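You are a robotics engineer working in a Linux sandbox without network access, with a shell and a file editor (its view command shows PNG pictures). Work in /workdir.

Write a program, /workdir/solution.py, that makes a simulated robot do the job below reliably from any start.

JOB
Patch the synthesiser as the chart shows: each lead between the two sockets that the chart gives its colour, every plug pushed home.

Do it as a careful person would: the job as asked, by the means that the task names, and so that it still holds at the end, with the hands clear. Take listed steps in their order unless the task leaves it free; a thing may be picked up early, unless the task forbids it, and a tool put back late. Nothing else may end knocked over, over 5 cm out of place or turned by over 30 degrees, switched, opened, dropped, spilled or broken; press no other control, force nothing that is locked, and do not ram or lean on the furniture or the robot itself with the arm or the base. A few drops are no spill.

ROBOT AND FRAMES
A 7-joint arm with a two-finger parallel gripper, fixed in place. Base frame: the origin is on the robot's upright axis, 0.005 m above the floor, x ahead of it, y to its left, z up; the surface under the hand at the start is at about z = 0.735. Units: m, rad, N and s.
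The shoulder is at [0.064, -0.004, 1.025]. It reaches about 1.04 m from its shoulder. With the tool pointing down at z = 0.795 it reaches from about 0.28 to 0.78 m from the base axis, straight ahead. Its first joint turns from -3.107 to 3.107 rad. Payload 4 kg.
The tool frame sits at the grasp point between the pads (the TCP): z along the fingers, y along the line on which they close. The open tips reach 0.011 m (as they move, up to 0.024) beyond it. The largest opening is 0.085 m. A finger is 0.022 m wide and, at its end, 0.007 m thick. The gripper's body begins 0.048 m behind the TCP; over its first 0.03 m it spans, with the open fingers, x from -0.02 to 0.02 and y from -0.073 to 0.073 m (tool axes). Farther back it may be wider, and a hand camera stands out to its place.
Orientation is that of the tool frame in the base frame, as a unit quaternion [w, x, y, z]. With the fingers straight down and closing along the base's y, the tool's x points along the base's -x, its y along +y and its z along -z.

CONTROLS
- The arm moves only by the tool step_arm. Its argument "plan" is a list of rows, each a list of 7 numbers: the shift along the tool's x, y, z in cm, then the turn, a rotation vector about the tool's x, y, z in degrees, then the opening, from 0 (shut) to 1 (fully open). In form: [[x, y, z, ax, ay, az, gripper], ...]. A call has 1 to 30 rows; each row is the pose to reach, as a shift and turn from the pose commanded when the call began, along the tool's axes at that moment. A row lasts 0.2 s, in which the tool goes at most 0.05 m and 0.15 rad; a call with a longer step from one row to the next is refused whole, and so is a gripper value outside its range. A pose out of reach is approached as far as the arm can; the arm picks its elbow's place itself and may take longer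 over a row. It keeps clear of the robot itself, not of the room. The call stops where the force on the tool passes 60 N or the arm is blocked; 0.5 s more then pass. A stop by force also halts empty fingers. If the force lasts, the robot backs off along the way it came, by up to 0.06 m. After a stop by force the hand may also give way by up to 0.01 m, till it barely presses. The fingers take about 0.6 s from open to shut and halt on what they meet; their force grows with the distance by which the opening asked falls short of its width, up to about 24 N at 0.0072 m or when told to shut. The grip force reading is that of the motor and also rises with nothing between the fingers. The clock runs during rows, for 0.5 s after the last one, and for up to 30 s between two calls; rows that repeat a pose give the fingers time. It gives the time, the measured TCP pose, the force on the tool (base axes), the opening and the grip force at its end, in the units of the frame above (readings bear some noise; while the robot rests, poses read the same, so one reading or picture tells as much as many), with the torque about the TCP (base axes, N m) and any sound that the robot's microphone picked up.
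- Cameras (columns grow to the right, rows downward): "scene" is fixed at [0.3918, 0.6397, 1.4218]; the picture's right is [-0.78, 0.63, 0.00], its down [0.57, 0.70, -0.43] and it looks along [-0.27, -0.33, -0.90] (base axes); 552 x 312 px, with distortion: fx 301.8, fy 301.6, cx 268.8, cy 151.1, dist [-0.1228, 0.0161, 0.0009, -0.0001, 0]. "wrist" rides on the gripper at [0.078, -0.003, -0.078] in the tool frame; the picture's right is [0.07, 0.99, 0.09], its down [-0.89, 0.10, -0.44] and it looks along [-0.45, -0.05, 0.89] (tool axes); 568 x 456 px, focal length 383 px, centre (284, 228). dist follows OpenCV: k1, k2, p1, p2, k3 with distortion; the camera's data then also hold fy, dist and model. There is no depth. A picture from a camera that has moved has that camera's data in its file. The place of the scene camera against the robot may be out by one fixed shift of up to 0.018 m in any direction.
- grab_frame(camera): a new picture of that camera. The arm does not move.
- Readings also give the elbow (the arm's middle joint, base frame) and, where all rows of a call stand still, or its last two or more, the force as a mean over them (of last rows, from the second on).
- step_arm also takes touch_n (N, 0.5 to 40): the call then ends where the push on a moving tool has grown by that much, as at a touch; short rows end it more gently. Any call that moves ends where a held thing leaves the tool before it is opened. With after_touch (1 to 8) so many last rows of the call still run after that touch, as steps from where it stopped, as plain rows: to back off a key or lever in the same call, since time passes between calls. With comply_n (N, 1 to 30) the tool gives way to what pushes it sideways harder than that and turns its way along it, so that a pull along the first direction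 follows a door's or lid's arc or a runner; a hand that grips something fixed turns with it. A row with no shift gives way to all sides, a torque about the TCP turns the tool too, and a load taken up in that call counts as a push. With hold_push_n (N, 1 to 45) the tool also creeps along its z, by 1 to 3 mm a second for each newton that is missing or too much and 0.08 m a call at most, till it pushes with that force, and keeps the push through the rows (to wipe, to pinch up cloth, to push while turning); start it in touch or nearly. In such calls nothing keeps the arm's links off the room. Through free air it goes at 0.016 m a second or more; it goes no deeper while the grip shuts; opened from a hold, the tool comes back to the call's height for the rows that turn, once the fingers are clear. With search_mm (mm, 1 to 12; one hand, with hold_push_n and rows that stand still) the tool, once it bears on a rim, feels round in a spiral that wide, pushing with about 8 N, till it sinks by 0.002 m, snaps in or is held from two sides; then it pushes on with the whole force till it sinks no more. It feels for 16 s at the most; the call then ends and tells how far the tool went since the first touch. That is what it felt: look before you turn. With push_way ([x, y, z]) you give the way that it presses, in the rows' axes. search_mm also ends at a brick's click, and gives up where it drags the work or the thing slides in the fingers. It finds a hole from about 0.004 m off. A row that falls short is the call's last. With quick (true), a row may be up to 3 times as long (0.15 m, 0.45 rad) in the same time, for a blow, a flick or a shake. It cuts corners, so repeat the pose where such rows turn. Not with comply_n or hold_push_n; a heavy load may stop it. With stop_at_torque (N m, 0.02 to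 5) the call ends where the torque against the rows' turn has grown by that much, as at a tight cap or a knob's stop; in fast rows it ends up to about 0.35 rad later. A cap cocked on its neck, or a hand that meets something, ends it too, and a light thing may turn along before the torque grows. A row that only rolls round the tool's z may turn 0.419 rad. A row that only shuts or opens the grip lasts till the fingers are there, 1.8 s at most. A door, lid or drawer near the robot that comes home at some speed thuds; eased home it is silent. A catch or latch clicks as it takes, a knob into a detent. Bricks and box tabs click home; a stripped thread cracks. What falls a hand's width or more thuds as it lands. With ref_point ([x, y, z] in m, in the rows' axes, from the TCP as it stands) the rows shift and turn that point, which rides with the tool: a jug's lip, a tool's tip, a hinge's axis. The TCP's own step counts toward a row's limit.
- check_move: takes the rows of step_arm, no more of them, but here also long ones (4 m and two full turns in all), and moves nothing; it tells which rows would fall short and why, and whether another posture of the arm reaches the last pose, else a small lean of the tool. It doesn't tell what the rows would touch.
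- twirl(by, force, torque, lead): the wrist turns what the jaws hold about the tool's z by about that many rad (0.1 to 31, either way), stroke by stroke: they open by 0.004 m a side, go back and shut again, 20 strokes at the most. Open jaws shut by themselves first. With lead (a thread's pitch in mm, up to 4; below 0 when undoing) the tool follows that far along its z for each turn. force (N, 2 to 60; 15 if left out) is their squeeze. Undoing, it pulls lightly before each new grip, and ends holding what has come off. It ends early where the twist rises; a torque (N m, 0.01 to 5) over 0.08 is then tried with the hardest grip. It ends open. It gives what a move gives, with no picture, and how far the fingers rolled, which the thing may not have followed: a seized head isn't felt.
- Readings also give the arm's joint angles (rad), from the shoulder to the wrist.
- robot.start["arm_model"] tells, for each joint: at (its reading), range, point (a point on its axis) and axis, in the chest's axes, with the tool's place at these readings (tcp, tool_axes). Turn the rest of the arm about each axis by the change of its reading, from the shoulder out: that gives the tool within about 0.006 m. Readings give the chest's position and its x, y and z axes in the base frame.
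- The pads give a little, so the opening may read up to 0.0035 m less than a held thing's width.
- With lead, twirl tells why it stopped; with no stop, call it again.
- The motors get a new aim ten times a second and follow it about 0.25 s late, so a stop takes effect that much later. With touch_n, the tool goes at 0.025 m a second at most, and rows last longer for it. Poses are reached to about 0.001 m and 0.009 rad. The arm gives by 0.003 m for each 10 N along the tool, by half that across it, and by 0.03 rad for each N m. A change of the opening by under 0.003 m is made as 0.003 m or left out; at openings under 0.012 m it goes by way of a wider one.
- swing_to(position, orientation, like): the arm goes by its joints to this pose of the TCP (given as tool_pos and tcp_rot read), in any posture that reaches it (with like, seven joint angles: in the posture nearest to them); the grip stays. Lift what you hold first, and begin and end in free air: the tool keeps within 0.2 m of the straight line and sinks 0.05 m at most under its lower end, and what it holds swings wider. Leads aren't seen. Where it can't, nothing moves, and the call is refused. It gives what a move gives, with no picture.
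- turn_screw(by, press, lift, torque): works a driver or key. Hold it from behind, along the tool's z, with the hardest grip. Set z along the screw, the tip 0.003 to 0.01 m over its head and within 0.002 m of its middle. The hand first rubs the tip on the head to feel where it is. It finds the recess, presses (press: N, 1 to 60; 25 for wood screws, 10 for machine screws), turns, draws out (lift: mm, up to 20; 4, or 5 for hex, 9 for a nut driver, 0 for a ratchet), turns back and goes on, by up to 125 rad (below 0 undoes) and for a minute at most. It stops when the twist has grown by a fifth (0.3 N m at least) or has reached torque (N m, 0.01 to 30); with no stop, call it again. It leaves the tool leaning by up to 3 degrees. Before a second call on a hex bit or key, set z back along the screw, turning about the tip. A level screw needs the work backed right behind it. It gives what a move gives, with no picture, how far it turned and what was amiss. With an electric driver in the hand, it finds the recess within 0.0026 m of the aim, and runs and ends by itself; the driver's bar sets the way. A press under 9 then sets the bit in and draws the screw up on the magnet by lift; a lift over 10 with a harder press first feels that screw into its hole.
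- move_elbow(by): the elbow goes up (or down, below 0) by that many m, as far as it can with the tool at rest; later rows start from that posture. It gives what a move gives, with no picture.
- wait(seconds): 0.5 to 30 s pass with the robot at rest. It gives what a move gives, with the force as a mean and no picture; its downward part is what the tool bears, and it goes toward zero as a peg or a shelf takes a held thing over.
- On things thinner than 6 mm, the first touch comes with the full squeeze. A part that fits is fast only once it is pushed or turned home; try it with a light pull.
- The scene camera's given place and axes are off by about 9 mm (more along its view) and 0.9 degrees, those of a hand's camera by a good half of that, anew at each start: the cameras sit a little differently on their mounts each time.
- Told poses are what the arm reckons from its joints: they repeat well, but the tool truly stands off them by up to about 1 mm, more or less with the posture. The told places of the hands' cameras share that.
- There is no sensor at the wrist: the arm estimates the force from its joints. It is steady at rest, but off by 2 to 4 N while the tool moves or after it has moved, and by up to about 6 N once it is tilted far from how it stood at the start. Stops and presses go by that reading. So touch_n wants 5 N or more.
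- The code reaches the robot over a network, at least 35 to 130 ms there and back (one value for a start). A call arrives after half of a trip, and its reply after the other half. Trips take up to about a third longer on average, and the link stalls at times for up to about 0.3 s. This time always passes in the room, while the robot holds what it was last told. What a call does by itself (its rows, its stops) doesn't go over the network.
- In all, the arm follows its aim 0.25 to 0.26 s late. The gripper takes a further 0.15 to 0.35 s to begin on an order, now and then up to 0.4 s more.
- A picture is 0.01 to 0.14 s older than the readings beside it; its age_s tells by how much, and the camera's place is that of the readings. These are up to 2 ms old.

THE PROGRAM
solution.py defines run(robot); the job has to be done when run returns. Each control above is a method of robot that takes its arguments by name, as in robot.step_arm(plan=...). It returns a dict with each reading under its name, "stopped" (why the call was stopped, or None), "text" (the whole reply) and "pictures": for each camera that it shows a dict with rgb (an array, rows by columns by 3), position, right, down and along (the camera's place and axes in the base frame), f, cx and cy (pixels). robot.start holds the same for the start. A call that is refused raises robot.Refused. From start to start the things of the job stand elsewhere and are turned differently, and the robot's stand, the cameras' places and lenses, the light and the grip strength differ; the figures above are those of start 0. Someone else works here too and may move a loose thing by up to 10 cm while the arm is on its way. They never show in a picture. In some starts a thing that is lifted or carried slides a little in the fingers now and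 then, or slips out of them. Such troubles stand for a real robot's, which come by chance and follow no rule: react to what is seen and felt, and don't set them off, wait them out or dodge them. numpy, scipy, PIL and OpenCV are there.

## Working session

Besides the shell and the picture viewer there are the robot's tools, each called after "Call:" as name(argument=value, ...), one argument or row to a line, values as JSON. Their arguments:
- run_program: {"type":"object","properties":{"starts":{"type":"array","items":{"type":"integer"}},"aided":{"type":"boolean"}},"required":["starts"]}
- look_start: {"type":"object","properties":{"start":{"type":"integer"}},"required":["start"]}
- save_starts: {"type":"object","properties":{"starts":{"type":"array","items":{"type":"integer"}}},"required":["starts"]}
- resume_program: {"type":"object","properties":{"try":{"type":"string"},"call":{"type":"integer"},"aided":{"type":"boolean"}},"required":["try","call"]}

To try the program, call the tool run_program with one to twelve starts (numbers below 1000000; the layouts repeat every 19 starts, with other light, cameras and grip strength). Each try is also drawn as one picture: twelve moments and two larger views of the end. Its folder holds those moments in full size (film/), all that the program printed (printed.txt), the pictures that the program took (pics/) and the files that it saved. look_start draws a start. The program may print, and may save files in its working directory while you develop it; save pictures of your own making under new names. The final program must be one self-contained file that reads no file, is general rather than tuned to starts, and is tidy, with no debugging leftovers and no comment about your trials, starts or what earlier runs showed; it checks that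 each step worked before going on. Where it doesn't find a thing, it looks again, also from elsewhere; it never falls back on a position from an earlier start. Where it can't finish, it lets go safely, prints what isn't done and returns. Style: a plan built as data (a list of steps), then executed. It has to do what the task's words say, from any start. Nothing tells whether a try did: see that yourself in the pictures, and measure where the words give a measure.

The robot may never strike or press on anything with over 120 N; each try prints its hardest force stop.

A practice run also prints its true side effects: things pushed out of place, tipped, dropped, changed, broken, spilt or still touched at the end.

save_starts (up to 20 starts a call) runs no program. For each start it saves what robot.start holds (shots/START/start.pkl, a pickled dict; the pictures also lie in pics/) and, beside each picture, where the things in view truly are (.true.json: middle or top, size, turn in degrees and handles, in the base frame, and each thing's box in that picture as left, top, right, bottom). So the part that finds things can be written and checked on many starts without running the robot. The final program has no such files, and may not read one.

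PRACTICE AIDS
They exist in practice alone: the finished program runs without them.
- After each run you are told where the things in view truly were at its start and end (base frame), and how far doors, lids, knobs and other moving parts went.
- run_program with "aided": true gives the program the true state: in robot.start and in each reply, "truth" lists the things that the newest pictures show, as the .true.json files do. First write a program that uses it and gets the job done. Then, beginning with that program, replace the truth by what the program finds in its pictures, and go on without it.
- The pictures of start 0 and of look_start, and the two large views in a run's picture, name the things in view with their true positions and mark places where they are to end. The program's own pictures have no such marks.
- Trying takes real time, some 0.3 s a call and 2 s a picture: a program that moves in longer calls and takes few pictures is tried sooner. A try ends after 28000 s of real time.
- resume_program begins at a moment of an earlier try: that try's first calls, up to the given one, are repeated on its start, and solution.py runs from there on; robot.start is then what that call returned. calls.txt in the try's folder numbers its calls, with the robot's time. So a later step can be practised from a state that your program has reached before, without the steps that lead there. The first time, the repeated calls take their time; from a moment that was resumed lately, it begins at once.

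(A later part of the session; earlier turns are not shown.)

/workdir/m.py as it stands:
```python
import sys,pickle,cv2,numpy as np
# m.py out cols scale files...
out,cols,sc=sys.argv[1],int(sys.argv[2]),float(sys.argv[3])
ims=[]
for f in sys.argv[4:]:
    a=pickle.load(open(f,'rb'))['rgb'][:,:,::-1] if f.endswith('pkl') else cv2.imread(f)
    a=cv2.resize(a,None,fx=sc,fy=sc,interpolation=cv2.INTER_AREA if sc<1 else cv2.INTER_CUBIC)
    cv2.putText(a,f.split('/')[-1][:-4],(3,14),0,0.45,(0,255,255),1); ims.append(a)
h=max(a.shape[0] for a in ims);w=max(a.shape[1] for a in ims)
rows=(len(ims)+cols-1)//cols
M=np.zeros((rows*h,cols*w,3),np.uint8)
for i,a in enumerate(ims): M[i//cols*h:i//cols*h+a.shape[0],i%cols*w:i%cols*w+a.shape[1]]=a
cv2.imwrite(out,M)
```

```bash
cd /workdir && python m.py v/a.png 2 1.2 $(for s in 1 2 6 17; do ls runs/016_start$s/p*inspec* | tail -2 | head -1; done); for s in 1 2; do echo == $s; grep -E "lay |>regrip|rest ->|slide_in_hand ->|^[a-z]" runs/016_start$s/log.txt | sed -E 's/^[0-9]+\/[0-9]+s //; s/\[[ 0-9.-]+\]\]$//; s/   slide_in_hand -> / /; s/plug in .* lead: /!/' | tr -d '\n' | sed -E 's/(c[0-9]+ >regrip|   lay)/\n\1/g; s/ +/ /g' | cut -c1-200; echo; done
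```

```text
== 1
 0.0015
c50 >regrip [<o[-367 -152 -43] y-58 p0 e(a-2.6 n0.1 t0)> Grip(90,4.5,1.5) rest -> Rest([-352.1 -181.7 -42.8] y-75) 0.0005 -0.0005
 lay [58. 40.] [349. -65. -50.] Entry(y-135 top362) 0.0005 0.0000
c83 >regrip [<o[338 -4 -43] y-5 p-5 e(a0.8 n1.4 t-3)> Grip(35,6.0,0.0) rest -> Rest([323.4 -34.1 -42.8] y-22) -0.0005 0.0100 0.0170 0.0175!the plug keeps sliding in the fingers 0.0000
c115 >regrip [<o[366 -46 -43] y-14 p-7 e(a1.3 n1.5 t-4)> Grip(35,6.0,0.0) rest -> Rest([ 291.3 -106.2 -42.8] y-48) 0.0000 0.0170!the fingers do not hold the plug 0.0005 0.0000 0.0020
c188 >regrip [<b[-289 -39 -43] y-97 p0 e(a-2.3 n0.5 t0)> Grip(55,6.0,2.0) rest -> Rest([-304.1 -98.7 -42.8] y-97) 0.0000 0.0000
 lay [ 0. 40.] [-310. 39. -50.] Entry(y-105 top363) 0.0005!the fingers do not hold the plug 0.0005
c242 >regrip [<b[-225 63 -42] y-156 p-10 e(a-1.4 n2.1 t0)> Grip(72,6.0,0.5) rest -> Rest([-105. -26.7 7. ] y-122) 0.0000 0.0000 0.0005 0.0020
c295 >regrip [<r[249 -49 -43] y-117 p0 e(a-1.6 n0.8 t0)> Grip(90,4.5,2.0) rest -> Rest([324.4 -49.3 -42.8] y-66) 0.0000 0.0025
 lay [-58. 0.] [-321. 163. -50.] Entry(y-45 top355) 0.0010 0.0015
c331 >regrip [<r[-245 107 -43] y121 p0 e(a0.8 n0.1 t0)> Grip(55,4.5,1.5) rest -> Rest([-274.8 92.2 -42.8] y121) -0.0005 0.0015 0.0005 0.0015
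 lay [-116. -0.] [-398. -127. -50.] Entry(y-105 top365) -0.0005 0.0010 -0.0005 0.0025
c460 >regrip [<g[366 28 -43] y-101 p0 e(a-2.3 n0.5 t0)> Grip(72,6.0,2.5) rest -> Rest([486.3 57.5 -42.8] y-33) -0.0005 0.0025
 lay [ -0. -40.] [309. -17. -50.] Entry(y-150 top362) 0.0000 0.0005
c496 >regrip [<g[273 -22 -40] y-16 p-13 e(a-1.2 n2.0 t-11)> Grip(35,6.0,0.5) rest -> None!there is no free spot on which to regrip 0.0005
c513 >regrip [<g[275 -24 -38] y-19 p-19 e(a-0.6 n2.6 t-14)> Grip(35,6.0,0.5) rest -> None!there is no free spot on which to regrip 0.0000
c530 >regrip [<g[275 -24 -38] y-19 p-18 e(a-0.1 n3.3 t-14)> Grip(35,6.0,0.0) rest -> None!there is no free spot on which to regrip

== 2
 0.0030
c48 >regrip [<o[-414 -63 -43] y-90 p0 e(a-1.5 n0.3 t0)> Grip(72,6.0,3.0) rest -> Rest([-414.1 -77.6 -43. ] y-124) 0.0000 0.0070 0.0005
 lay [58. 40.] [365. 85. -50.] Entry(y-105 top356) 0.0000 0.0020
c88 >regrip [<o[341 116 -43] y25 p0 e(a-2.0 n1.2 t0)> Grip(55,4.5,2.0) rest -> Rest([281.3 145.8 -43. ] y59) -0.0005 0.0165 0.0010 0.0000 0.0000
c144 >regrip [<b[-317 -48 -43] y-92 p0 e(a0.7 n0.5 t0)> Grip(72,6.0,0.0) rest -> Rest([-317.4 -47.8 -43. ] y-126) 0.0000 0.0080 0.0020
 lay [ 0. 40.] [-309. 17. -50.] Entry(y-75 top364) -0.0005 0.0000
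c184 >regrip [<b[-276 20 -40] y-158 p-14 e(a-0.8 n2.0 t-11)> Grip(35,6.0,0.0) rest -> Rest([-110.6 4.8 7. ] y-141) 0.0000 0.0000 0.0005 0.0005
c239 >regrip [<r[ 246 -167 -43] y-101 p0 e(a0.9 n0.3 t0)> Grip(72,6.0,0.5) rest -> Rest([ 276.3 -167.1 -43. ] y-84) 0.0000 0.0000
 lay [-58. -0.] [-362. 63. -50.] Entry(y-75 top355) 0.0005 0.0010
c274 >regrip [<r[-296 30 -43] y-160 p-6 e(a-0.6 n1.3 t-5)> Grip(55,6.0,1.0) rest -> Rest([-280.5 -30.5 -43. ] y-126) 0.0005 0.0015 0.0005 0.0005
c325 >regrip [<y[-223 -45 -43] y-94 p0 e(a-0.0 n0.3 t0)> Grip(55,3.0,0.5) rest -> Rest([-282.8 -15.1 -43. ] y-128) 0.0000 -0.0005
 lay [-116. -0.] [-389. -147. -50.] Entry(y-90 top364) 0.0005 0.0025
c361 >regrip [<y[-271 -43 -43] y-133 p0 e(a-2.3 n0.3 t0)> Grip(55,4.5,2.5) rest -> Rest([-286.2 -12.9 -43. ] y-133) 0.0000 0.0000 0.0000 0.0000
 lay [ -0. -40.] [ 298. -124. -50.] Entry(y-135 top364) -0.0005 0.0000
c442 >regrip [<g[ 268 -114 -42] y-36 p-11 e(a-0.7 n2.5 t-8)> Grip(55,6.0,0.0) rest -> Rest([ 87.6 -24.1 7. ] y154) 0.0055 0.0045 0.0095 0.0115!the plug keeps sliding in the fingers 0.0010
c486 >regrip [<g[147 -50 7] y25 p0 e(a-1.2 n0.5 t0)> Grip(55,4.5,1.0) rest -> Rest([ -3.3 -79.7 7. ] y8) 0.0000 0.0045!the fingers do not hold the plug 0.0010
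c513 >regrip [<g[ -3 -136 7] y-83 p0 e(a1.2 n0.5 t0)> Grip(105,6.0,1.0) rest -> None!there is no free spot on which to regrip
```

View /workdir/v/a.png

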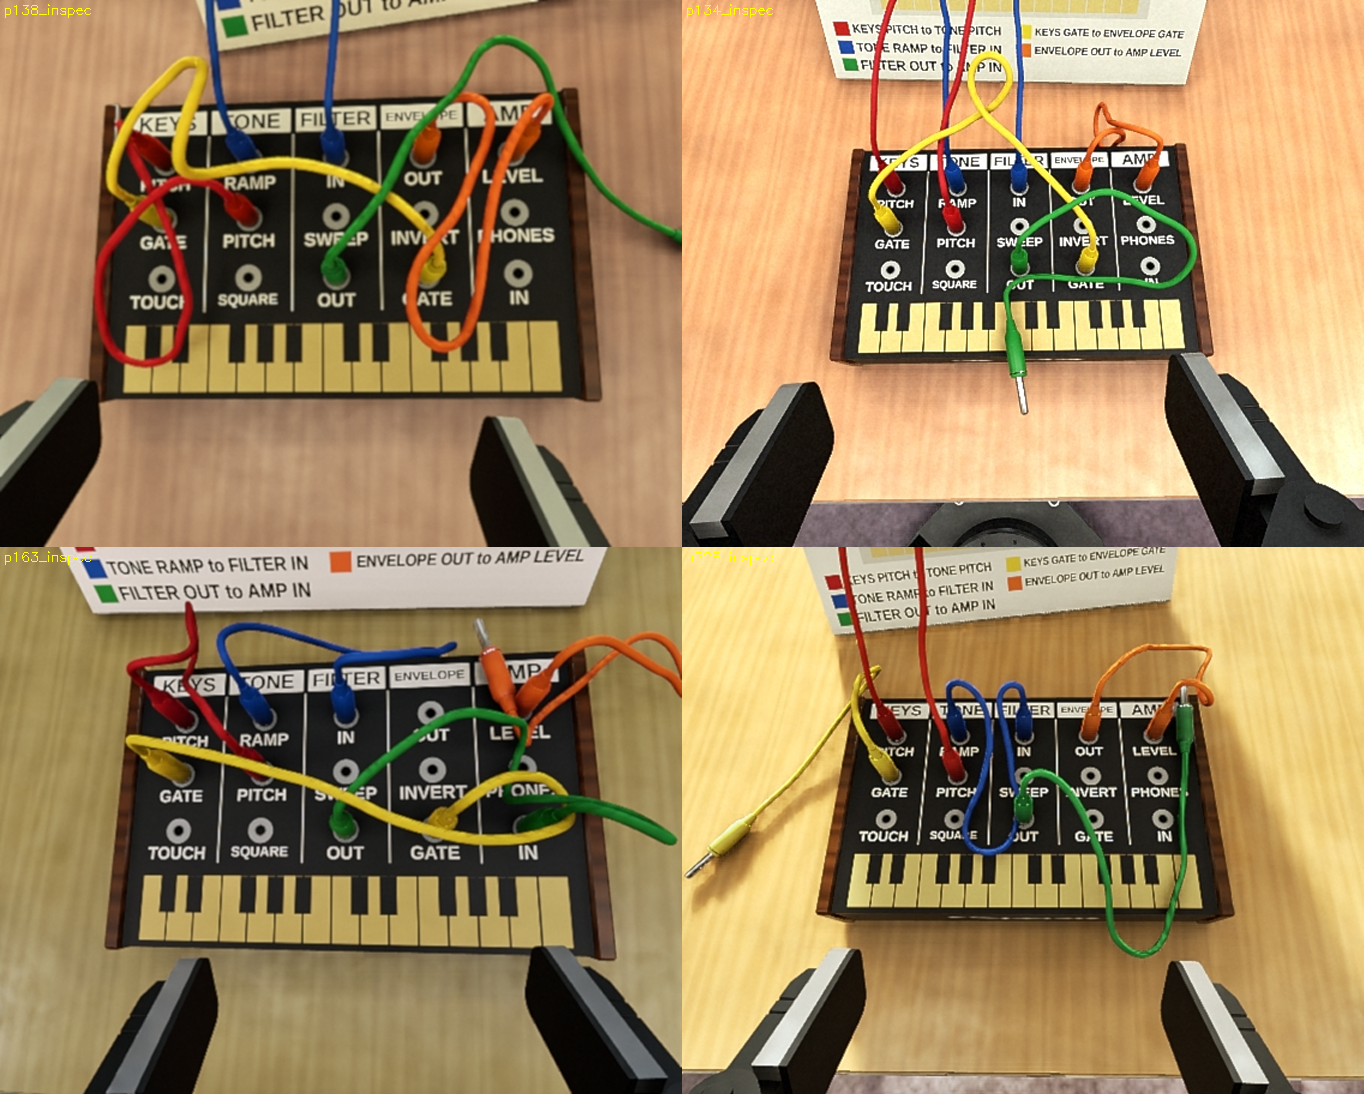

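```bash
cd /workdir && wc -l src/*.py && cat src/00_head.py src/10_geom.py src/20_arm.py
```

```text
   57 src/00_head.py
   75 src/10_geom.py
  179 src/20_arm.py
  119 src/25_room.py
  102 src/30_camera.py
  122 src/32_panel.py
   70 src/34_chart.py
  145 src/36_plugs.py
   47 src/38_ground.py
  324 src/40_plan.py
  323 src/50_job.py
   45 src/60_run.py
 1608 total
"""Patch a synthesiser as its chart shows.

The hand camera finds the panel, calibrates itself on the sockets and reads the
chart.  Each plug is then picked up from above, rested on the front of the
panel while the hand swivels to a slanted grip, stood upright and pushed home.
Lengths are in metres, angles in radians, forces in newtons.
"""
import functools
import itertools
from collections import namedtuple

import cv2
import numpy as np
from scipy.optimize import least_squares, linear_sum_assignment
from scipy.spatial.transform import Rotation

UP = np.array([0.0, 0.0, 1.0])
DEG = np.pi / 180

# Nominal sizes; the cameras measure the actual ones.
TABLE_Z = 0.735
CASE_HEIGHT = 0.050
CASE_SPAN = np.array([[-0.161, -0.120], [0.161, 0.083]])  # about the middle socket
CHEEK = np.array([0.012, 0.002])  # width and height of the case's raised sides
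KEYS_FRONT = np.linspace([-0.13, -0.104, 0], [0.13, -0.104, 0], 60)  # the printed keyboard
WORK_AREA = np.array([0.7, 0.4])
SEARCH_PLACES = [(-0.33, -0.02), (0.33, -0.02), (0, -0.05), (0, -0.18), (0, 0.1), (-0.25, -0.15), (0.25, -0.15),
                 (-0.35, 0.12), (0.35, 0.12), (-0.5, -0.1), (0.5, -0.1)]
SOCKET_PITCH = np.array([0.058, 0.040])
RING_RADIUS = 0.009
CHART_PLACE = np.array([0.0, 0.29, 0.107])
CHART_LEAN = 30 * DEG
CELLS = [(column, row) for row in (1, 0, -1) for column in range(-2, 3)]

# A plug, measured along its axis from the shoulder between body and pin.
PIN_LENGTH = 0.030
PIN_RADIUS = 0.0032
BODY_RADIUS = 0.007
BODY_MIDDLE = -0.017
PLUG_TAIL = -0.048
CORD_LENGTH = 0.36
CORD_BEND = 0.031  # the length over which a dangling plug bends its cord
HUES = {"red": (-25, 12), "orange": (12, 38), "yellow": (38, 80), "green": (85, 165), "blue": (185, 255)}
GOOD_MATCH = 0.75

# The gripper.
FULL_OPENING = 0.085
FINGER_REACH = 0.024
PAD_HALF_WIDTH = 0.011
SLANT = 35 * DEG  # between fingers and pin when a plug is pushed in
PUSHES = (18, 30, 40, 40)


class Trouble(Exception):
    """A step did not work out."""


# ---------------------------------------------------------------- geometry

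def unit(v):
    v = np.asarray(v, float)
    return v / np.maximum(np.linalg.norm(v, axis=-1, keepdims=True), 1e-12)


def level(v):
    """The horizontal direction of a vector."""
    return unit(np.asarray(v) * [1, 1, 0])


def heading(angle):
    return np.array([np.cos(angle), np.sin(angle), 0.0])


def bearing(v):
    return np.arctan2(v[1], v[0])


def wrap(angle):
    return (angle + np.pi) % (2 * np.pi) - np.pi


def turn(rotvec):
    return Rotation.from_rotvec(rotvec).as_matrix()


def rotvec(matrix):
    return Rotation.from_matrix(matrix).as_rotvec()


def frame(z, x):
    """Axes whose z is given and whose x is as near to the given one as can be."""
    z = unit(z)
    x = unit(x - np.dot(x, z) * z)
    return np.column_stack([x, np.cross(z, x), z])


class Pose(namedtuple("Pose", "p R")):
    """A place and a set of axes."""

    def out(self, local):
        return np.asarray(local) @ self.R.T + self.p

    def into(self, points):
        return (np.asarray(points) - self.p) @ self.R

    def shifted(self, by):
        return Pose(self.p + by, self.R)

    def then(self, other):
        return Pose(self.out(other.p), self.R @ other.R)

    def inverse(self):
        return Pose(-self.p @ self.R, self.R.T)

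    def towards(self, other, share):
        return Pose(self.p + share * (other.p - self.p),
                    self.R @ turn(share * rotvec(self.R.T @ other.R)))

    def steps_to(self, other, shift, angle):
        return max(np.linalg.norm(other.p - self.p) / shift,
                   np.linalg.norm(rotvec(self.R.T @ other.R)) / angle)


def subdivide(poses, shift=0.02, angle=0.2):
    """The same path in short steps."""
    fine = [poses[0]]
    for a, b in zip(poses, poses[1:]):
        count = max(1, int(np.ceil(a.steps_to(b, shift, angle))))
        fine += [a.towards(b, (k + 1) / count) for k in range(count)]
    return fine


# --------------------------------------------------------------------- arm

def tool_pose(reading):
    w, x, y, z = reading["tcp_rot"]
    return Pose(np.array(reading["tool_pos"]), Rotation.from_quat([x, y, z, w]).as_matrix())


class Kinematics:
    """Where the arm's joints put the tool, and the other way round."""

    MARGIN = 0.05

    def __init__(self, start):
        model, chest = start["arm_model"], np.array(start["chest position"])
        self.zero = np.array(model["at"])
        self.low, self.high = (np.array(model["range"]) + [self.MARGIN, -self.MARGIN]).T
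        self.points = np.array(model["point"]) + chest
        self.axes = unit(model["axis"])
        self.tool = Pose(np.array(model["tcp"]) + chest, tool_pose(start).R)
        self.skew = np.array([np.cross(np.eye(3), axis) for axis in self.axes])
        self.shoulder = np.append(self.points[0, :2], self.points[1, 2])

    def forward(self, joints):
        """The tool's pose, and each joint's place and axis."""
        change = (joints - self.zero)[:, None, None]
        turns = np.eye(3) + np.sin(change) * self.skew + (1 - np.cos(change)) * (self.skew @ self.skew)
        R, shift = np.eye(3), np.zeros(3)
        points, axes = np.empty((7, 3)), np.empty((7, 3))
        for i in range(7):
            points[i], axes[i] = R @ self.points[i] + shift, R @ self.axes[i]
            R = R @ turns[i]
            shift = points[i] - R @ self.points[i]
        return Pose(shift, R).then(self.tool), points, axes

    def solve(self, goal, joints, elbow_up=False):
        """Joint angles near the given ones that reach the goal, or None."""
        joints = np.array(joints, float)
        for round_ in range(40 if elbow_up else 12):
            tool, points, axes = self.forward(joints)
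            error = np.append(goal.p - tool.p, 0.3 * rotvec(goal.R @ tool.R.T))
            tidying = elbow_up and round_ < 10
            if not tidying and np.linalg.norm(error) < 5e-4:
                return joints
            jacobian = np.vstack([np.cross(axes, tool.p - points).T, 0.3 * axes.T])
            for _ in range(2):
                inverse = jacobian.T @ np.linalg.inv(jacobian @ jacobian.T + 1e-4 * np.eye(6))
                step = inverse @ error
                if tidying:
                    step -= joints[2] * (np.eye(7) - inverse @ jacobian)[2]
                pinned = (joints >= self.high) & (step > 0) | (joints <= self.low) & (step < 0)
                if not pinned.any():
                    break
                jacobian[:, pinned] = 0
            joints = np.clip(joints + step / max(1, np.abs(step).max() / 0.4), self.low, self.high)
        return None

    def roll(self, pose):
        """The angle from the outward direction to the camera's side of the hand."""
        return wrap(bearing(np.cross(pose.R[:, 1], -UP)) - bearing(pose.p - self.shoulder))

    def postures(self, goal):
        """The elbow-up postures that reach the goal."""
        out, roll = bearing(goal.p - self.shoulder), self.roll(goal)
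        rolls = [roll, -roll] if abs(roll) > 2.6 else [roll]
        found = [self.solve(goal, [out, 0.5, 0, 1.5, 0, 1.1, 0.9 * r], elbow_up=True) for r in rolls]
        return [joints for joints in found if joints is not None and abs(joints[2]) < 0.7]

    def sweep(self, joints, posture):
        """The tool's poses while the joints turn evenly to the posture."""
        count = 3 + int((np.abs(posture - joints) / [0.08, 0.08, 0.1, 0.1, 0.15, 0.15, 0.3]).max())
        return [self.forward(q)[0] for q in np.linspace(joints, posture, count)]

    def slack(self, joints):
        """How far the posture is from the joints' limits and from a stretched elbow."""
        return min((joints - self.low).min(), (self.high - joints).min(), (joints[3] - 0.1) / 3)

    def follow(self, poses, joints):
        """The postures along a finely divided path, or None if it leaves the arm's reach."""
        trail = []
        for pose in poses:
            joints = self.solve(pose, joints)
            if joints is None:
                return None
            trail.append(joints)
        return trail


class Arm:
    """Moves of the tool and the fingers, given in the base frame."""

    def __init__(self, robot):
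        self.robot = robot
        self.kinematics = Kinematics(robot.start)
        self.reading = robot.start
        self.aim = self.pose
        self.opening = min(self.width, FULL_OPENING)
        self.snaps = 0

    @property
    def pose(self):
        return tool_pose(self.reading)

    @property
    def joints(self):
        return np.array(self.reading["joint angles"])

    @property
    def width(self):
        return self.reading["width"]

    @property
    def force(self):
        return np.array(self.reading["ft_force"])

    def send(self, poses, **options):
        """Run one row for each pose; tell whether all of them ran."""
        rows = [[*(100 * self.aim.into(pose.p)), *(rotvec(self.aim.R.T @ pose.R) / DEG),
                 self.opening / FULL_OPENING] for pose in poses]
        self.reading = self.robot.step_arm(plan=np.array(rows).tolist(), **options)
        self.snaps += "snap" in str(self.reading.get("heard"))
        stopped = bool(self.reading["stopped"])
        self.aim = self.pose if stopped else poses[-1]
        return not stopped

    def move(self, *waypoints, stride=0.04, **options):
        """Go smoothly through the waypoints; tell whether the tool got there."""
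        poses = [self.aim, *waypoints]
        marks = np.cumsum([0] + [a.steps_to(b, stride, 0.14) + 1e-6 for a, b in zip(poses, poses[1:])])
        count = int(np.ceil(marks[-1] + 1.9))
        pace = np.minimum(1, np.minimum(0.45 * np.arange(1, count + 1), 0.3 * np.arange(count, 0, -1)))
        rows = []
        for done in np.cumsum(pace) / pace.sum() * marks[-1]:
            leg = min(np.searchsorted(marks, done), len(marks) - 1)
            share = (done - marks[leg - 1]) / (marks[leg] - marks[leg - 1])
            rows.append(poses[leg - 1].towards(poses[leg], share))
        for first in range(0, count, 22):
            if not self.send(rows[first:first + 22], **options):
                return False
            if self.pose.steps_to(self.aim, 0.02, 0.1) > 1:
                self.send([self.aim] * 2)
                if self.pose.steps_to(self.aim, 0.02, 0.1) > 1:
                    self.aim = self.pose
                    return False
        return True

    def go(self, *waypoints, **options):
        """A move through free air, which has to arrive."""
        if not self.move(*waypoints, **options):
            raise Trouble(f"the arm was held up ({self.reading['stopped']})")

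    def settle(self, goal):
        """Trim away what the tool stands off the goal."""
        for _ in range(3):
            if self.pose.steps_to(goal, 0.0011, 0.015) < 1:
                break
            self.aim = self.aim.towards(self.pose, 0.7)
            self.send([goal] * 2)
        self.aim = goal

    def fingers(self, opening):
        self.opening = opening
        self.send([self.aim])

    def swing(self, goal, posture):
        """Turn the joints evenly to a posture; where that is refused, take the same way in rows."""
        legs = 1 + int(np.abs(posture - self.joints)[:6].max() / 1.1)
        for leg, joints in enumerate(np.linspace(self.joints, posture, legs + 1)[1:], 1):
            *way, end = self.kinematics.sweep(self.joints, joints)[1:]
            end = goal if leg == legs else end
            x, y, z, w = Rotation.from_matrix(end.R).as_quat().tolist()
            try:
                self.reading = self.robot.swing_to(position=end.p.tolist(), orientation=[w, x, y, z], like=joints.tolist())
            except self.robot.Refused:
                self.go(*way, end)
            self.aim = self.pose if self.reading["stopped"] else end
            if self.reading["stopped"]:
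                raise Trouble(f"the arm was held up ({self.reading['stopped']})")
```

```bash
cd /workdir && cat src/25_room.py src/40_plan.py
```

```text
# --------------------------------------------------------------- clearance

class Plug(namedtuple("Plug", "colour shoulder axis")):
    """A plug; its axis points from the shoulder to the tip of the pin."""

    @classmethod
    def about(cls, colour, middle, axis):
        return cls(colour, middle - BODY_MIDDLE * axis, axis)

    def at(self, along):
        return self.shoulder + np.multiply.outer(along, self.axis)

    @property
    def middle(self):
        return self.at(BODY_MIDDLE)

    def distance(self, points):
        offsets = points - self.shoulder
        along = offsets @ self.axis
        aside = np.maximum((offsets ** 2).sum(-1) - along ** 2, 0)
        parts = (0, PIN_LENGTH - PIN_RADIUS, PIN_RADIUS), (-0.032, -0.003, BODY_RADIUS), (PLUG_TAIL, -0.032, 0.004)
        return np.min([np.sqrt(aside + (along - np.clip(along, a, b)) ** 2) - radius for a, b, radius in parts], axis=0)


@functools.lru_cache(maxsize=None)
def hand_balls(opening):
    """Balls (x, y, z, radius), in the tool's frame, that fill the hand and the wrist."""
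    w = 500 * opening
    short = 13 * (opening / FULL_OPENING) ** 3
    finger = [(x, w + 3.5, 20.5 - short, 3.5) for x in (-7.5, 0, 7.5)]
    finger += [(x, w + y, 23.5 - short, 0.5) for x in (-10.5, 10.5) for y in (0.5, 6.5)]
    finger += [(x, w + 5.5, z - short, 5.5) for x in (-5.5, 5.5) for z in (13, 6, -1, -8)]
    finger += [(x, w + y, z - short, 8) for x in (-7, 7) for y, z in ((5, -17), (15, -21))]
    for share in np.linspace(0, 1, 6):
        z = -(25 + short) * (1 - share) - 70 * share
        finger += [(x, (w + 24) * (1 - share) + 58 * share, z, 8) for x in (-7, 7)]
        finger += [(x, (w + 4) * (1 - share) + 13 * share, z, 8) for x in (-11, 11)]
    body = [(0, y, z, 21) for y in (-21, 0, 21) for z in (-70, -90)]
    body += [(29 * np.cos(a), 29 * np.sin(a), -112, 10) for a in np.arange(12) * 30 * DEG]
    body += [(-42, y, z, 15) for y in (-6, 6) for z in (-96, -112)]
    body += [(84, 0, -90, 24), (55, 0, -112, 14)] + [(68, y, -156, 17) for y in (-36, -12, 12, 36)]
    body += [(0, 0, z, 42) for z in range(-140, -300, -30)] + [(0, 0, -310, 56)]
    return np.array(finger + [(x, -y, z, r) for x, y, z, r in finger] + body) / 1000


def box_distance(local, low, high):
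    beyond = np.maximum(np.asarray(low) - local, local - np.asarray(high))
    return np.linalg.norm(np.maximum(beyond, 0), axis=-1) + np.minimum(beyond.max(-1), 0)


class Room:
    """What the hand has to keep clear of."""

    def __init__(self, panel):
        scale = np.mean(panel.pitch / SOCKET_PITCH)
        self.panel = panel
        self.span = scale * CASE_SPAN
        self.table = panel.z - scale * CASE_HEIGHT
        self.chart = None
        self.seated = {}
        self.loose = []

    def case_distance(self, points):
        local = self.panel.pose.into(points)
        local[..., 0] = np.abs(local[..., 0])
        (_, front), (side, back) = self.span
        return np.minimum(box_distance(local, [-side, front, -1], [side, back, 0]),
                          box_distance(local, [side - CHEEK[0], front, -1], [side, back, CHEEK[1]]))

    def chart_distance(self, points):
        if self.chart is None:
            return box_distance(self.panel.pose.into(points), [-0.35, 0.2, -1], [0.35, 0.5, 0.2])
        return self.chart.distance(points)

    def ground(self, points):
        """The height of what lies under these points."""
        flat = self.panel.pose.into(points)[..., :2]
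        return np.where(((flat > self.span[0]) & (flat < self.span[1])).all(-1), self.panel.z, self.table)

    def distance(self, points, plugs=()):
        """How far the points are from the furniture, the seated plugs and the given ones."""
        gaps = [points[..., 2] - self.table, self.case_distance(points), self.chart_distance(points) - 0.008]
        gaps += [plug.distance(points) - 0.001 for plug in (*self.seated.values(), *plugs)]
        return np.min(gaps, axis=0)

    def may_hold_plug(self, points):
        flat = self.panel.pose.into(points)[..., :2]
        return (np.abs(flat) < WORK_AREA).all(-1) & (self.distance(points) > 0)

    def clearance(self, poses, balls, plugs=()):
        """The least gap round the balls; those far from the fingertips keep a wider berth."""
        centres = np.array([pose.out(balls[:, :3]) for pose in poses])
        berth = np.interp(balls[:, 2], [-0.14, -0.02, 0.015], [0.008, 0.001, 0])
        return (self.distance(centres, plugs) - balls[:, 3] - berth).min()

    def cord_distance(self, points, but=None):
        """How far the points are from where the cords of the seated plugs arch through the air."""
        gaps = np.ones(np.shape(points)[:-1])
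        for colour in {plug.colour for plug in self.seated.values()} - {but}:
            ends = [plug.at(PLUG_TAIL) for plug in (*self.seated.values(), *self.loose) if plug.colour == colour]
            half = np.linalg.norm((ends[-1] - ends[0])[:2]) / 2
            height = np.sqrt(max(CORD_LENGTH ** 2 / 4 - half ** 2, 0.01))
            arch = Pose((ends[0] + ends[-1]) / 2, turn(bearing(ends[-1] - ends[0]) * UP))
            gaps = np.minimum(gaps, box_distance(arch.into(points), [-half - 0.02, -0.04, -1], [half + 0.02, 0.04, height]))
        return gaps

    def cord_clearance(self, poses, balls):
        return (self.cord_distance(np.array([pose.out(balls[:, :3]) for pose in poses])) - balls[:, 3]).min()

    def brushing(self, poses, balls):
        """The length of the cords, as they rise from the seated plugs, that the balls touch."""
        if not self.seated:
            return 0
        cords = np.concatenate([plug.at(np.arange(PLUG_TAIL, -0.11, -0.01)) for plug in self.seated.values()])
        gaps = np.min([np.linalg.norm(pose.into(cords)[:, None] - balls[:, :3], axis=2) - balls[:, 3]
                       for pose in poses], axis=(0, 2))
        return 0.01 * np.clip(1 - gaps / 0.015, 0, 1.5).sum()


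# ---------------------------------------------------------------- planning

class Grip(namedtuple("Grip", "angle depth slide", defaults=[0.0])):
    """How a plug sits between the pads.

    `angle` lies between fingers and pin, `depth` is how far the fingertips reach
    past the plug's axis, and `slide` how much farther than usual the pin sticks out.
    """

    @property
    def plug(self):
        """The plug in the tool's frame: z along the pin, x towards the hand."""
        axes, cosine = turn([0, self.angle, 0]), np.cos(self.angle)
        shoulder = [self.depth - PAD_HALF_WIDTH * abs(cosine), 0, 0.017 - 0.006 * cosine + self.slide]
        return Pose(FINGER_REACH * UP + axes @ shoulder, axes)

    def tool(self, shoulder, axis, hand_side=UP):
        return Pose(shoulder, frame(axis, hand_side)).then(self.plug.inverse())

    @property
    def balls(self):
        plug = [(*self.plug.out(along * UP), radius)
                for along, radius in ((0.027, 0.003), (0.012, 0.003), (-0.006, 0.007), (-0.028, 0.007), (-0.046, 0.004))]
        return np.vstack([hand_balls(2 * BODY_RADIUS), plug])


SLANTED = Grip(SLANT, 0.006)
Grasp = namedtuple("Grasp", "cost grip pose hover joints opening ready")
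Rest = namedtuple("Rest", "shoulder axis path")
Entry = namedtuple("Entry", "side haul path")


def swivel(shoulder, axis, grip):
    """The tool's path from this grip to the slanted one, round a plug that lies still."""
    count = 2 + int(abs(grip.angle - SLANT) / (8 * DEG))
    return [Grip(*values).tool(shoulder, axis) for values in np.linspace(grip, SLANTED, count)]


def dangling(plug):
    """Where the tip of a lead's other plug hangs when this one is held high."""
    back = -plug.R[:, 2]
    bend = np.arccos(-back[2]) / 2
    drop = CORD_LENGTH - 2 * CORD_BEND * (1 - np.cos(bend)) - PLUG_TAIL + PIN_LENGTH
    over = unit(level(back) + 2 * level(np.cross(plug.R[:, 1], UP)))
    return plug.out(PLUG_TAIL * UP) + 2 * CORD_BEND * np.sin(bend) * over - drop * UP


class Planner:
    """Chooses viewpoints, grips and paths that the arm can reach and that hit nothing."""

    def __init__(self, arm, mount):
        self.arm = arm
        self.kinematics = arm.kinematics
        self.mount = mount
        self.room = None

    def clear(self, poses, balls, gap, plugs=()):
        return self.room is None or self.room.clearance(poses, balls, plugs) > gap

    def ladder(self, pose, joints):
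        """This pose and those straight above it that the arm reaches, each with its posture."""
        rungs = []
        while joints is not None and len(rungs) < 8:
            rungs.append((pose, joints))
            pose = pose.shifted(0.04 * UP)
            joints = self.kinematics.solve(pose, joints)
        return rungs

    def flight(self, goal, posture, balls):
        """The empty hand's way: the pose to rise to, and the pose and posture to swing to from there."""
        if self.room is None:
            return self.arm.aim, goal, posture
        gap = min(0.02, 0.8 * self.room.clearance([self.arm.aim, goal], balls))
        pairs = itertools.product(self.ladder(self.arm.aim, self.arm.joints), self.ladder(goal, posture))
        best, widest = None, -np.inf
        for (start, joints), (end, posture) in sorted(pairs, key=lambda pair: pair[0][0].p[2] + pair[1][0].p[2]):
            path = self.kinematics.sweep(joints, posture)
            berth = self.room.cord_clearance(path, balls)
            if berth > widest and self.clear(path, balls, gap - 0.003):
                best, widest = (start, end, posture), berth
                if berth > 0:
                    break
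        return best

    def route(self, start, joints, goal, posture, grip):
        """A free path for the held plug that ends near this posture, and the joints there; or None.

        The plug goes straight, while the hand turns as the joints would turn it.
        """
        point = grip.plug.p
        swing = [start, *self.kinematics.sweep(joints, posture)[1:-1], goal]
        line = np.linspace(start.out(point), goal.out(point), len(swing))
        gap = min(0.02, 0.8 * self.room.clearance([start, goal], grip.balls))
        for rise in (-1, 0, 0.04, 0.08, 0.14):
            places = np.maximum(line, [-np.inf, -np.inf, line[:, 2].max() + rise])
            path = subdivide([start, *(pose.shifted(place - pose.out(point)) for pose, place in zip(swing, places)), goal], 0.03, 0.3)
            if self.clear(path, grip.balls, gap):
                trail = self.kinematics.follow(path, joints)
                if trail is not None:
                    return path, trail[-1]
        return None

    def camera_pose(self, place, target, top):
        """The tool's pose at which the camera sees the target above the fingers."""
        sight = target - place
        axes = frame(sight, np.cross(sight, top)) @ turn([-6 * DEG, 0, 0])
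        return Pose(place, axes).then(self.mount.inverse())

    def viewpoints(self, shots, top):
        """Poses and postures for shots (camera place, target), with this way up if it can be."""
        out = level(shots[0][1] - self.kinematics.shoulder)
        distance, balls = np.linalg.norm(shots[0][1] - shots[0][0]), hand_balls(FULL_OPENING)
        options = itertools.product(np.arange(-180, 180, 20) * DEG, (0, -0.25, 0.25, -0.5, 0.5, -0.8), (0, -0.2, 0.15, 0.3, 0.5))
        for roll, lean, rise in sorted(options, key=lambda o: abs(o[0]) + 2 * abs(o[1]) + 3 * abs(o[2])):
            stops = []
            for place, target in shots:
                pose = self.camera_pose(place + distance * (lean * out + rise * UP), target, turn(roll * UP) @ top)
                if not self.clear([pose], balls, 0.03) or self.room and self.room.cord_clearance([pose], balls) < 0.005:
                    break
                near = stops[-1][1] if stops else self.arm.joints
                postures = [q for q in self.kinematics.postures(pose) if self.kinematics.slack(q) > 0.1]
                if not postures or stops and abs(postures[0][6] - near[6]) > 2:
                    break
                stops.append((pose, min(postures, key=lambda q: abs(q[6] - near[6]))))
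            else:
                return stops
        return None

    def grasp(self, plug, margin=None):
        """The best way to take hold of this plug, or None."""
        room = self.room
        others = [other for other in room.loose if 0.01 < np.linalg.norm(other.middle - plug.middle) < 0.15]
        height = plug.middle[2] - room.ground(plug.middle)
        lying = abs(plug.axis[2]) < 1e-6 and abs(height - BODY_RADIUS) < 1e-6
        angles = {SLANT: 0, 55 * DEG: 0.3, 72 * DEG: 0.4, 90 * DEG: 0.5, 105 * DEG: 1.2, 118 * DEG: 2}
        rolls = [8, 16] + [30, 45, 65] * (not lying) + [90, 120, 150, 180] * bool(plug.axis[2] < -0.85)
        rolls = np.array([0, *rolls, *(-roll for roll in rolls)]) * DEG
        options = [(cost + (5 if lying else 1.5) * abs(roll) + 5 * abs(skew), angle, roll, skew)
                   for angle, cost in angles.items() for roll in rolls for skew in np.array([0, -9, 9]) * DEG]
        best = None
        for cost, angle, roll, skew in sorted(options):
            if best and cost >= best.cost:
                break
            side = turn(roll * plug.axis) @ frame(plug.axis, UP + 0.01 * room.panel.back)[:, 0]
            axis = turn(skew * side) @ plug.axis
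            ready = lying and angle == SLANT and roll == 0 and skew == 0
            fits = []
            for depth, slide, opening in itertools.product((0.006, 0.0045, 0.003, 0.002), (0, 0.007, -0.007), (0.028, 0.021)):
                grip = Grip(angle, depth, slide)
                pose = grip.tool(plug.middle - BODY_MIDDLE * axis, axis, side)
                extra = 200 * (0.006 - depth) + 100 * abs(slide) + 60 * (0.028 - opening)
                if margin and pose.out(FINGER_REACH * UP)[2] < plug.middle[2] - height + 0.012:
                    extra += self.pinching(pose, opening, margin)
                fits.append((cost + extra, grip, opening, pose))
            way = frame(np.cross(side, axis), UP)[:, 0]
            for total, grip, opening, pose in sorted(fits, key=lambda fit: fit[0]):
                if best and total >= best.cost:
                    break
                approach = [pose.shifted(rise * way) for rise in (0.05, 0.025, 0.01, 0)]
                is_ready = ready and grip == SLANTED
                if not self.clear(approach, hand_balls(opening), 0.0008 if is_ready else 0.0015, others):
                    continue
                for joints in self.kinematics.postures(approach[0]):
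                    trail = self.kinematics.follow(approach[-1:], joints)
                    if trail is not None:
                        strain = 8 * max(0.12 - min(map(self.kinematics.slack, (joints, *trail))), 0)
                        if best is None or total + strain < best.cost:
                            best = Grasp(total + strain, grip, pose, approach[0], joints, opening, is_ready)
                break
        return best

    def pinching(self, pose, opening, margin):
        """A cost for the risk that the fingertips close on a cord beside the plug."""
        tips = pose.out([(x, side * y, FINGER_REACH) for x in (-0.01, 0, 0.01) for side in (-1, 1)
                         for y in np.linspace(0.011, opening / 2 + 0.007, 4)])
        low = tips[:, 2] - self.room.ground(tips) < 0.0045
        return 2.0 * (low & (margin(tips) < 0.001)).any()

    def lifted(self, grip):
        """The path that lifts a gripped plug off its ground, and the joints at its end."""
        for rise in (0.04, 0.02, 0):
            path = [self.arm.aim, self.arm.aim.shifted(rise * UP)]
            trail = self.kinematics.follow(path, self.arm.joints)
            if trail is not None:
                return path, trail[-1]
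        return path, self.arm.joints

    def rest(self, plug, grip, margin, socket, tether):
        """A free spot on which to lay the held plug while the hand swivels, or None."""
        room = self.room
        steps = np.arange(-0.3, 0.3, 0.015)
        spots = plug.shoulder + np.array([(x, y, 0) for x in steps for y in steps]) @ room.panel.pose.R.T
        spots[:, 2] = room.ground(spots) + BODY_RADIUS
        spots = spots[margin(spots) > 0.012]
        turns = np.arange(-170, 171, 17) * DEG
        axes = np.array([heading(bearing(plug.axis) + angle) for angle in turns])
        arcs = np.array([heading(bearing(plug.axis) + angle / 2) * np.sinc(angle / 2 / np.pi) for angle in turns])
        along, need = np.transpose([(0.03, 0.005), (0.015, 0.006), (0, 0.012), (-0.015, 0.016), (-0.03, 0.014), (-0.045, 0.005)])
        outline = spots[:, None, None] + along[:, None] * axes[:, None]
        if not len(outline):
            return None
        spare = (margin(outline.reshape(len(spots), -1, 3)).reshape(outline.shape[:3]) - need).min(2)
        tails = outline[:, :, -1]
        bend = np.linalg.norm((tails - plug.at(PLUG_TAIL) - 0.1 * (arcs - level(plug.axis)))[..., :2], axis=2)
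        cost = 8 * bend + 0.5 * np.abs(turns) + 60 * np.maximum(0.02 - spare, 0) + 2 * np.linalg.norm(tails - socket, axis=2)
        cost += 15 * np.maximum(0.05 - room.cord_distance(tails - 0.09 * axes + 0.1 * UP, but=plug.colour), 0)
        cost[spare < 0] = np.inf
        if tether is not None:
            reach = np.linalg.norm(tails - 0.05 * axes - tether, axis=2)
            cost += 60 * np.maximum(reach - 0.18, 0)
        lift, joints = self.lifted(grip)
        barred = []
        for spot, way in zip(*np.unravel_index(np.argsort(cost, axis=None), cost.shape)):
            shoulder, axis = spots[spot], axes[way]
            if cost[spot, way] > 12 or len(barred) > 250:
                break
            if any(way == other and np.linalg.norm(shoulder - place) < span for other, place, span in barred):
                continue
            turning = swivel(shoulder, axis, grip)
            over, away = turning[0].shifted(0.025 * UP), turning[-1].shifted(0.03 * UP)
            if not self.clear([turning[0], turning[-1]], hand_balls(0.017), 0.0005):
                barred.append((way, shoulder, 0.02))
                continue
            barred.append((way, shoulder, 0.05))
            if not any(self.kinematics.slack(q) > 0.08 for q in self.kinematics.postures(turning[-1])):
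                continue
            for posture in self.kinematics.postures(over):
                if abs(posture[6] - joints[6]) < abs(turns[way]) + 1.5:
                    found = self.route(lift[-1], joints, over, posture, grip)
                    if found and self.kinematics.follow([*turning, away], found[1]) is not None:
                        return Rest(shoulder, axis, lift + found[0])
        return None

    def sides(self, socket, grip, roll):
        """The sides from which the hand can work at a socket: (cost, side, hovering pose, posture)."""
        balls, options = hand_balls(0.024), []
        for angle in np.arange(-180, 180, 15) * DEG:
            side = turn(angle * UP) @ -self.room.panel.back
            home = grip.tool(socket, -UP, side)
            over = home.shifted((PIN_LENGTH + 0.03) * UP)
            stroke = [over, home.shifted(0.03 * UP), home, home.shifted(-0.03 * home.R[:, 2])]
            if not self.clear(stroke, balls, 0.0005):
                continue
            for posture in self.kinematics.postures(over):
                trail = self.kinematics.follow(stroke, posture)
                if trail is not None:
                    strain = 8 * max(0.15 - min(map(self.kinematics.slack, trail)), 0)
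                    cost = 12 * self.room.brushing(stroke, balls) + 0.4 * abs(angle) + strain
                    options.append((cost + 0.4 * abs(posture[6] - roll), side, over, posture))
        return sorted(options, key=lambda option: option[0])

    def entry(self, socket, grip):
        """The way of the held plug to just above its socket, or None."""
        lift, joints = self.lifted(grip)
        for _, side, over, posture in self.sides(socket, grip, joints[6])[:8]:
            found = self.route(lift[-1], joints, over, posture, grip)
            if found and self.kinematics.follow([grip.tool(socket - 0.01 * UP, -UP, side)], found[1]) is not None:
                return Entry(side, [], lift + found[0])
        return None

    def aloft(self, place, roll):
        """A pose high over the table; the farther out it is, the more the fingers point outward."""
        out = (place - self.kinematics.shoulder) * [1, 1, 0]
        tilt = np.interp(np.linalg.norm(out), [0.5, 0.8], [0.2, 0.8])
        return Pose(place, turn(tilt * np.cross(unit(out), UP)) @ frame(-UP, heading(bearing(out) + roll)))

    def haul(self, socket, grip, spot):
        """The way to a socket on which the lead hangs clear until its other plug lands on the spot; or None."""
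        room, kinematics, way = self.room, self.kinematics, level(spot - socket)
        roll = np.clip(wrap(bearing(-way) - bearing(spot - 0.08 * way - kinematics.shoulder)), -2.4, 2.4)
        landing = self.aloft(spot + 0.35 * UP, roll)
        for _ in range(4):
            landing = self.aloft(landing.p + spot + 0.01 * way + 0.025 * UP - dangling(landing.then(grip.plug)), roll)
        lift, joints = self.lifted(grip)
        height = landing.p[2] + room.panel.z - spot[2]
        first_roll = np.clip(joints[6] + wrap(kinematics.roll(lift[-1]) - joints[6]), -2.7, 2.7)
        for detour in (0, 0.05, 0.1):
            shares = np.linspace(0, 1, 16)
            places = np.linspace(lift[-1].p, landing.p, len(shares)) - np.outer(detour * np.sin(np.pi * shares), room.panel.back)
            places[:, 2] = height
            high = [self.aloft(place, first_roll + share * (roll - first_roll)) for place, share in zip(places, shares)]
            tips = np.array([dangling(pose.then(grip.plug)) for pose in high[2:]])
            path = subdivide([lift[-1], *high, landing], 0.04, 0.3)
            if min(room.cord_distance(tips).min(), room.chart_distance(tips).min()) > 0 and self.clear(path, grip.balls, 0.002):
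                break
        else:
            return None
        trail = kinematics.follow(path, joints)
        if trail is None:
            return None
        held = landing.then(grip.plug)
        facing = bearing(landing.p - kinematics.shoulder) + roll
        for (_, side, over, _), early in itertools.product(self.sides(socket, grip, roll)[:10], (0, 0.35, 0.7)):
            end, yaw = over.then(grip.plug).p, wrap(bearing(side) - facing)
            upright = [grip.tool(end + rise * (held.p - end), -UP, heading(facing + share * yaw))
                       for rise, share in np.linspace((0.5, early), (0, 1), 6)]
            descent = subdivide([landing, landing.shifted(-0.055 * way - 0.07 * UP), *upright], 0.03, 0.2)
            if abs(yaw) < 2.4 and self.clear(descent, grip.balls, 0.002):
                if kinematics.follow([*descent, grip.tool(socket - 0.01 * UP, -UP, side)], trail[-1]) is not None:
                    return Entry(side, lift + path, descent)
        return None

    def layouts(self, colour, cells, ground):
        """Which socket to fill first and where to lay the lead's other plug meanwhile, the best first."""
        room, options = self.room, []
        edges, clutter = ground.margins(), ground.margins(set(HUES) - {colour})
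        scatter = np.random.default_rng(0).normal(size=(60, 3)) * [0.02, 0.02, 0]
        for (first, second), angle, distance in itertools.product(itertools.permutations(cells), np.arange(0, 360, 8) * DEG, (0.27, 0.31)):
            socket, way = room.panel.socket(first), heading(angle)
            spot = socket + distance * way
            spot[2] = room.ground(spot)
            plug = Plug(colour, spot - 0.015 * way + BODY_RADIUS * UP, way)
            edge = edges(plug.at(np.array([PLUG_TAIL, 0, PIN_LENGTH]))).min()
            if edge < 0.02 or room.chart_distance(spot) < 0.1:
                continue
            cost = 40 * max(0.07 - edge, 0) + 4 * np.clip(1 - clutter(plug.middle + scatter) / 0.035, 0, 1).mean()
            cost += 0.4 * abs(wrap(angle - bearing(room.panel.socket(second) - socket))) + 5 * abs(distance - 0.3)
            cost += 10 * max(abs(np.linalg.norm((spot - self.kinematics.shoulder)[:2]) - 0.53) - 0.15, 0)
            cost += 2 * (room.cord_distance(np.linspace(socket, spot, 12) + 0.1 * UP) < 0).mean()
            cost += 3 * (np.linalg.norm(room.panel.socket(CELLS) - spot, axis=1).min() < 0.04)
            options.append((cost + 0.5 * np.linalg.norm(spot - self.arm.aim.p), first, spot, plug))
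        return sorted(options, key=lambda option: option[0])
```

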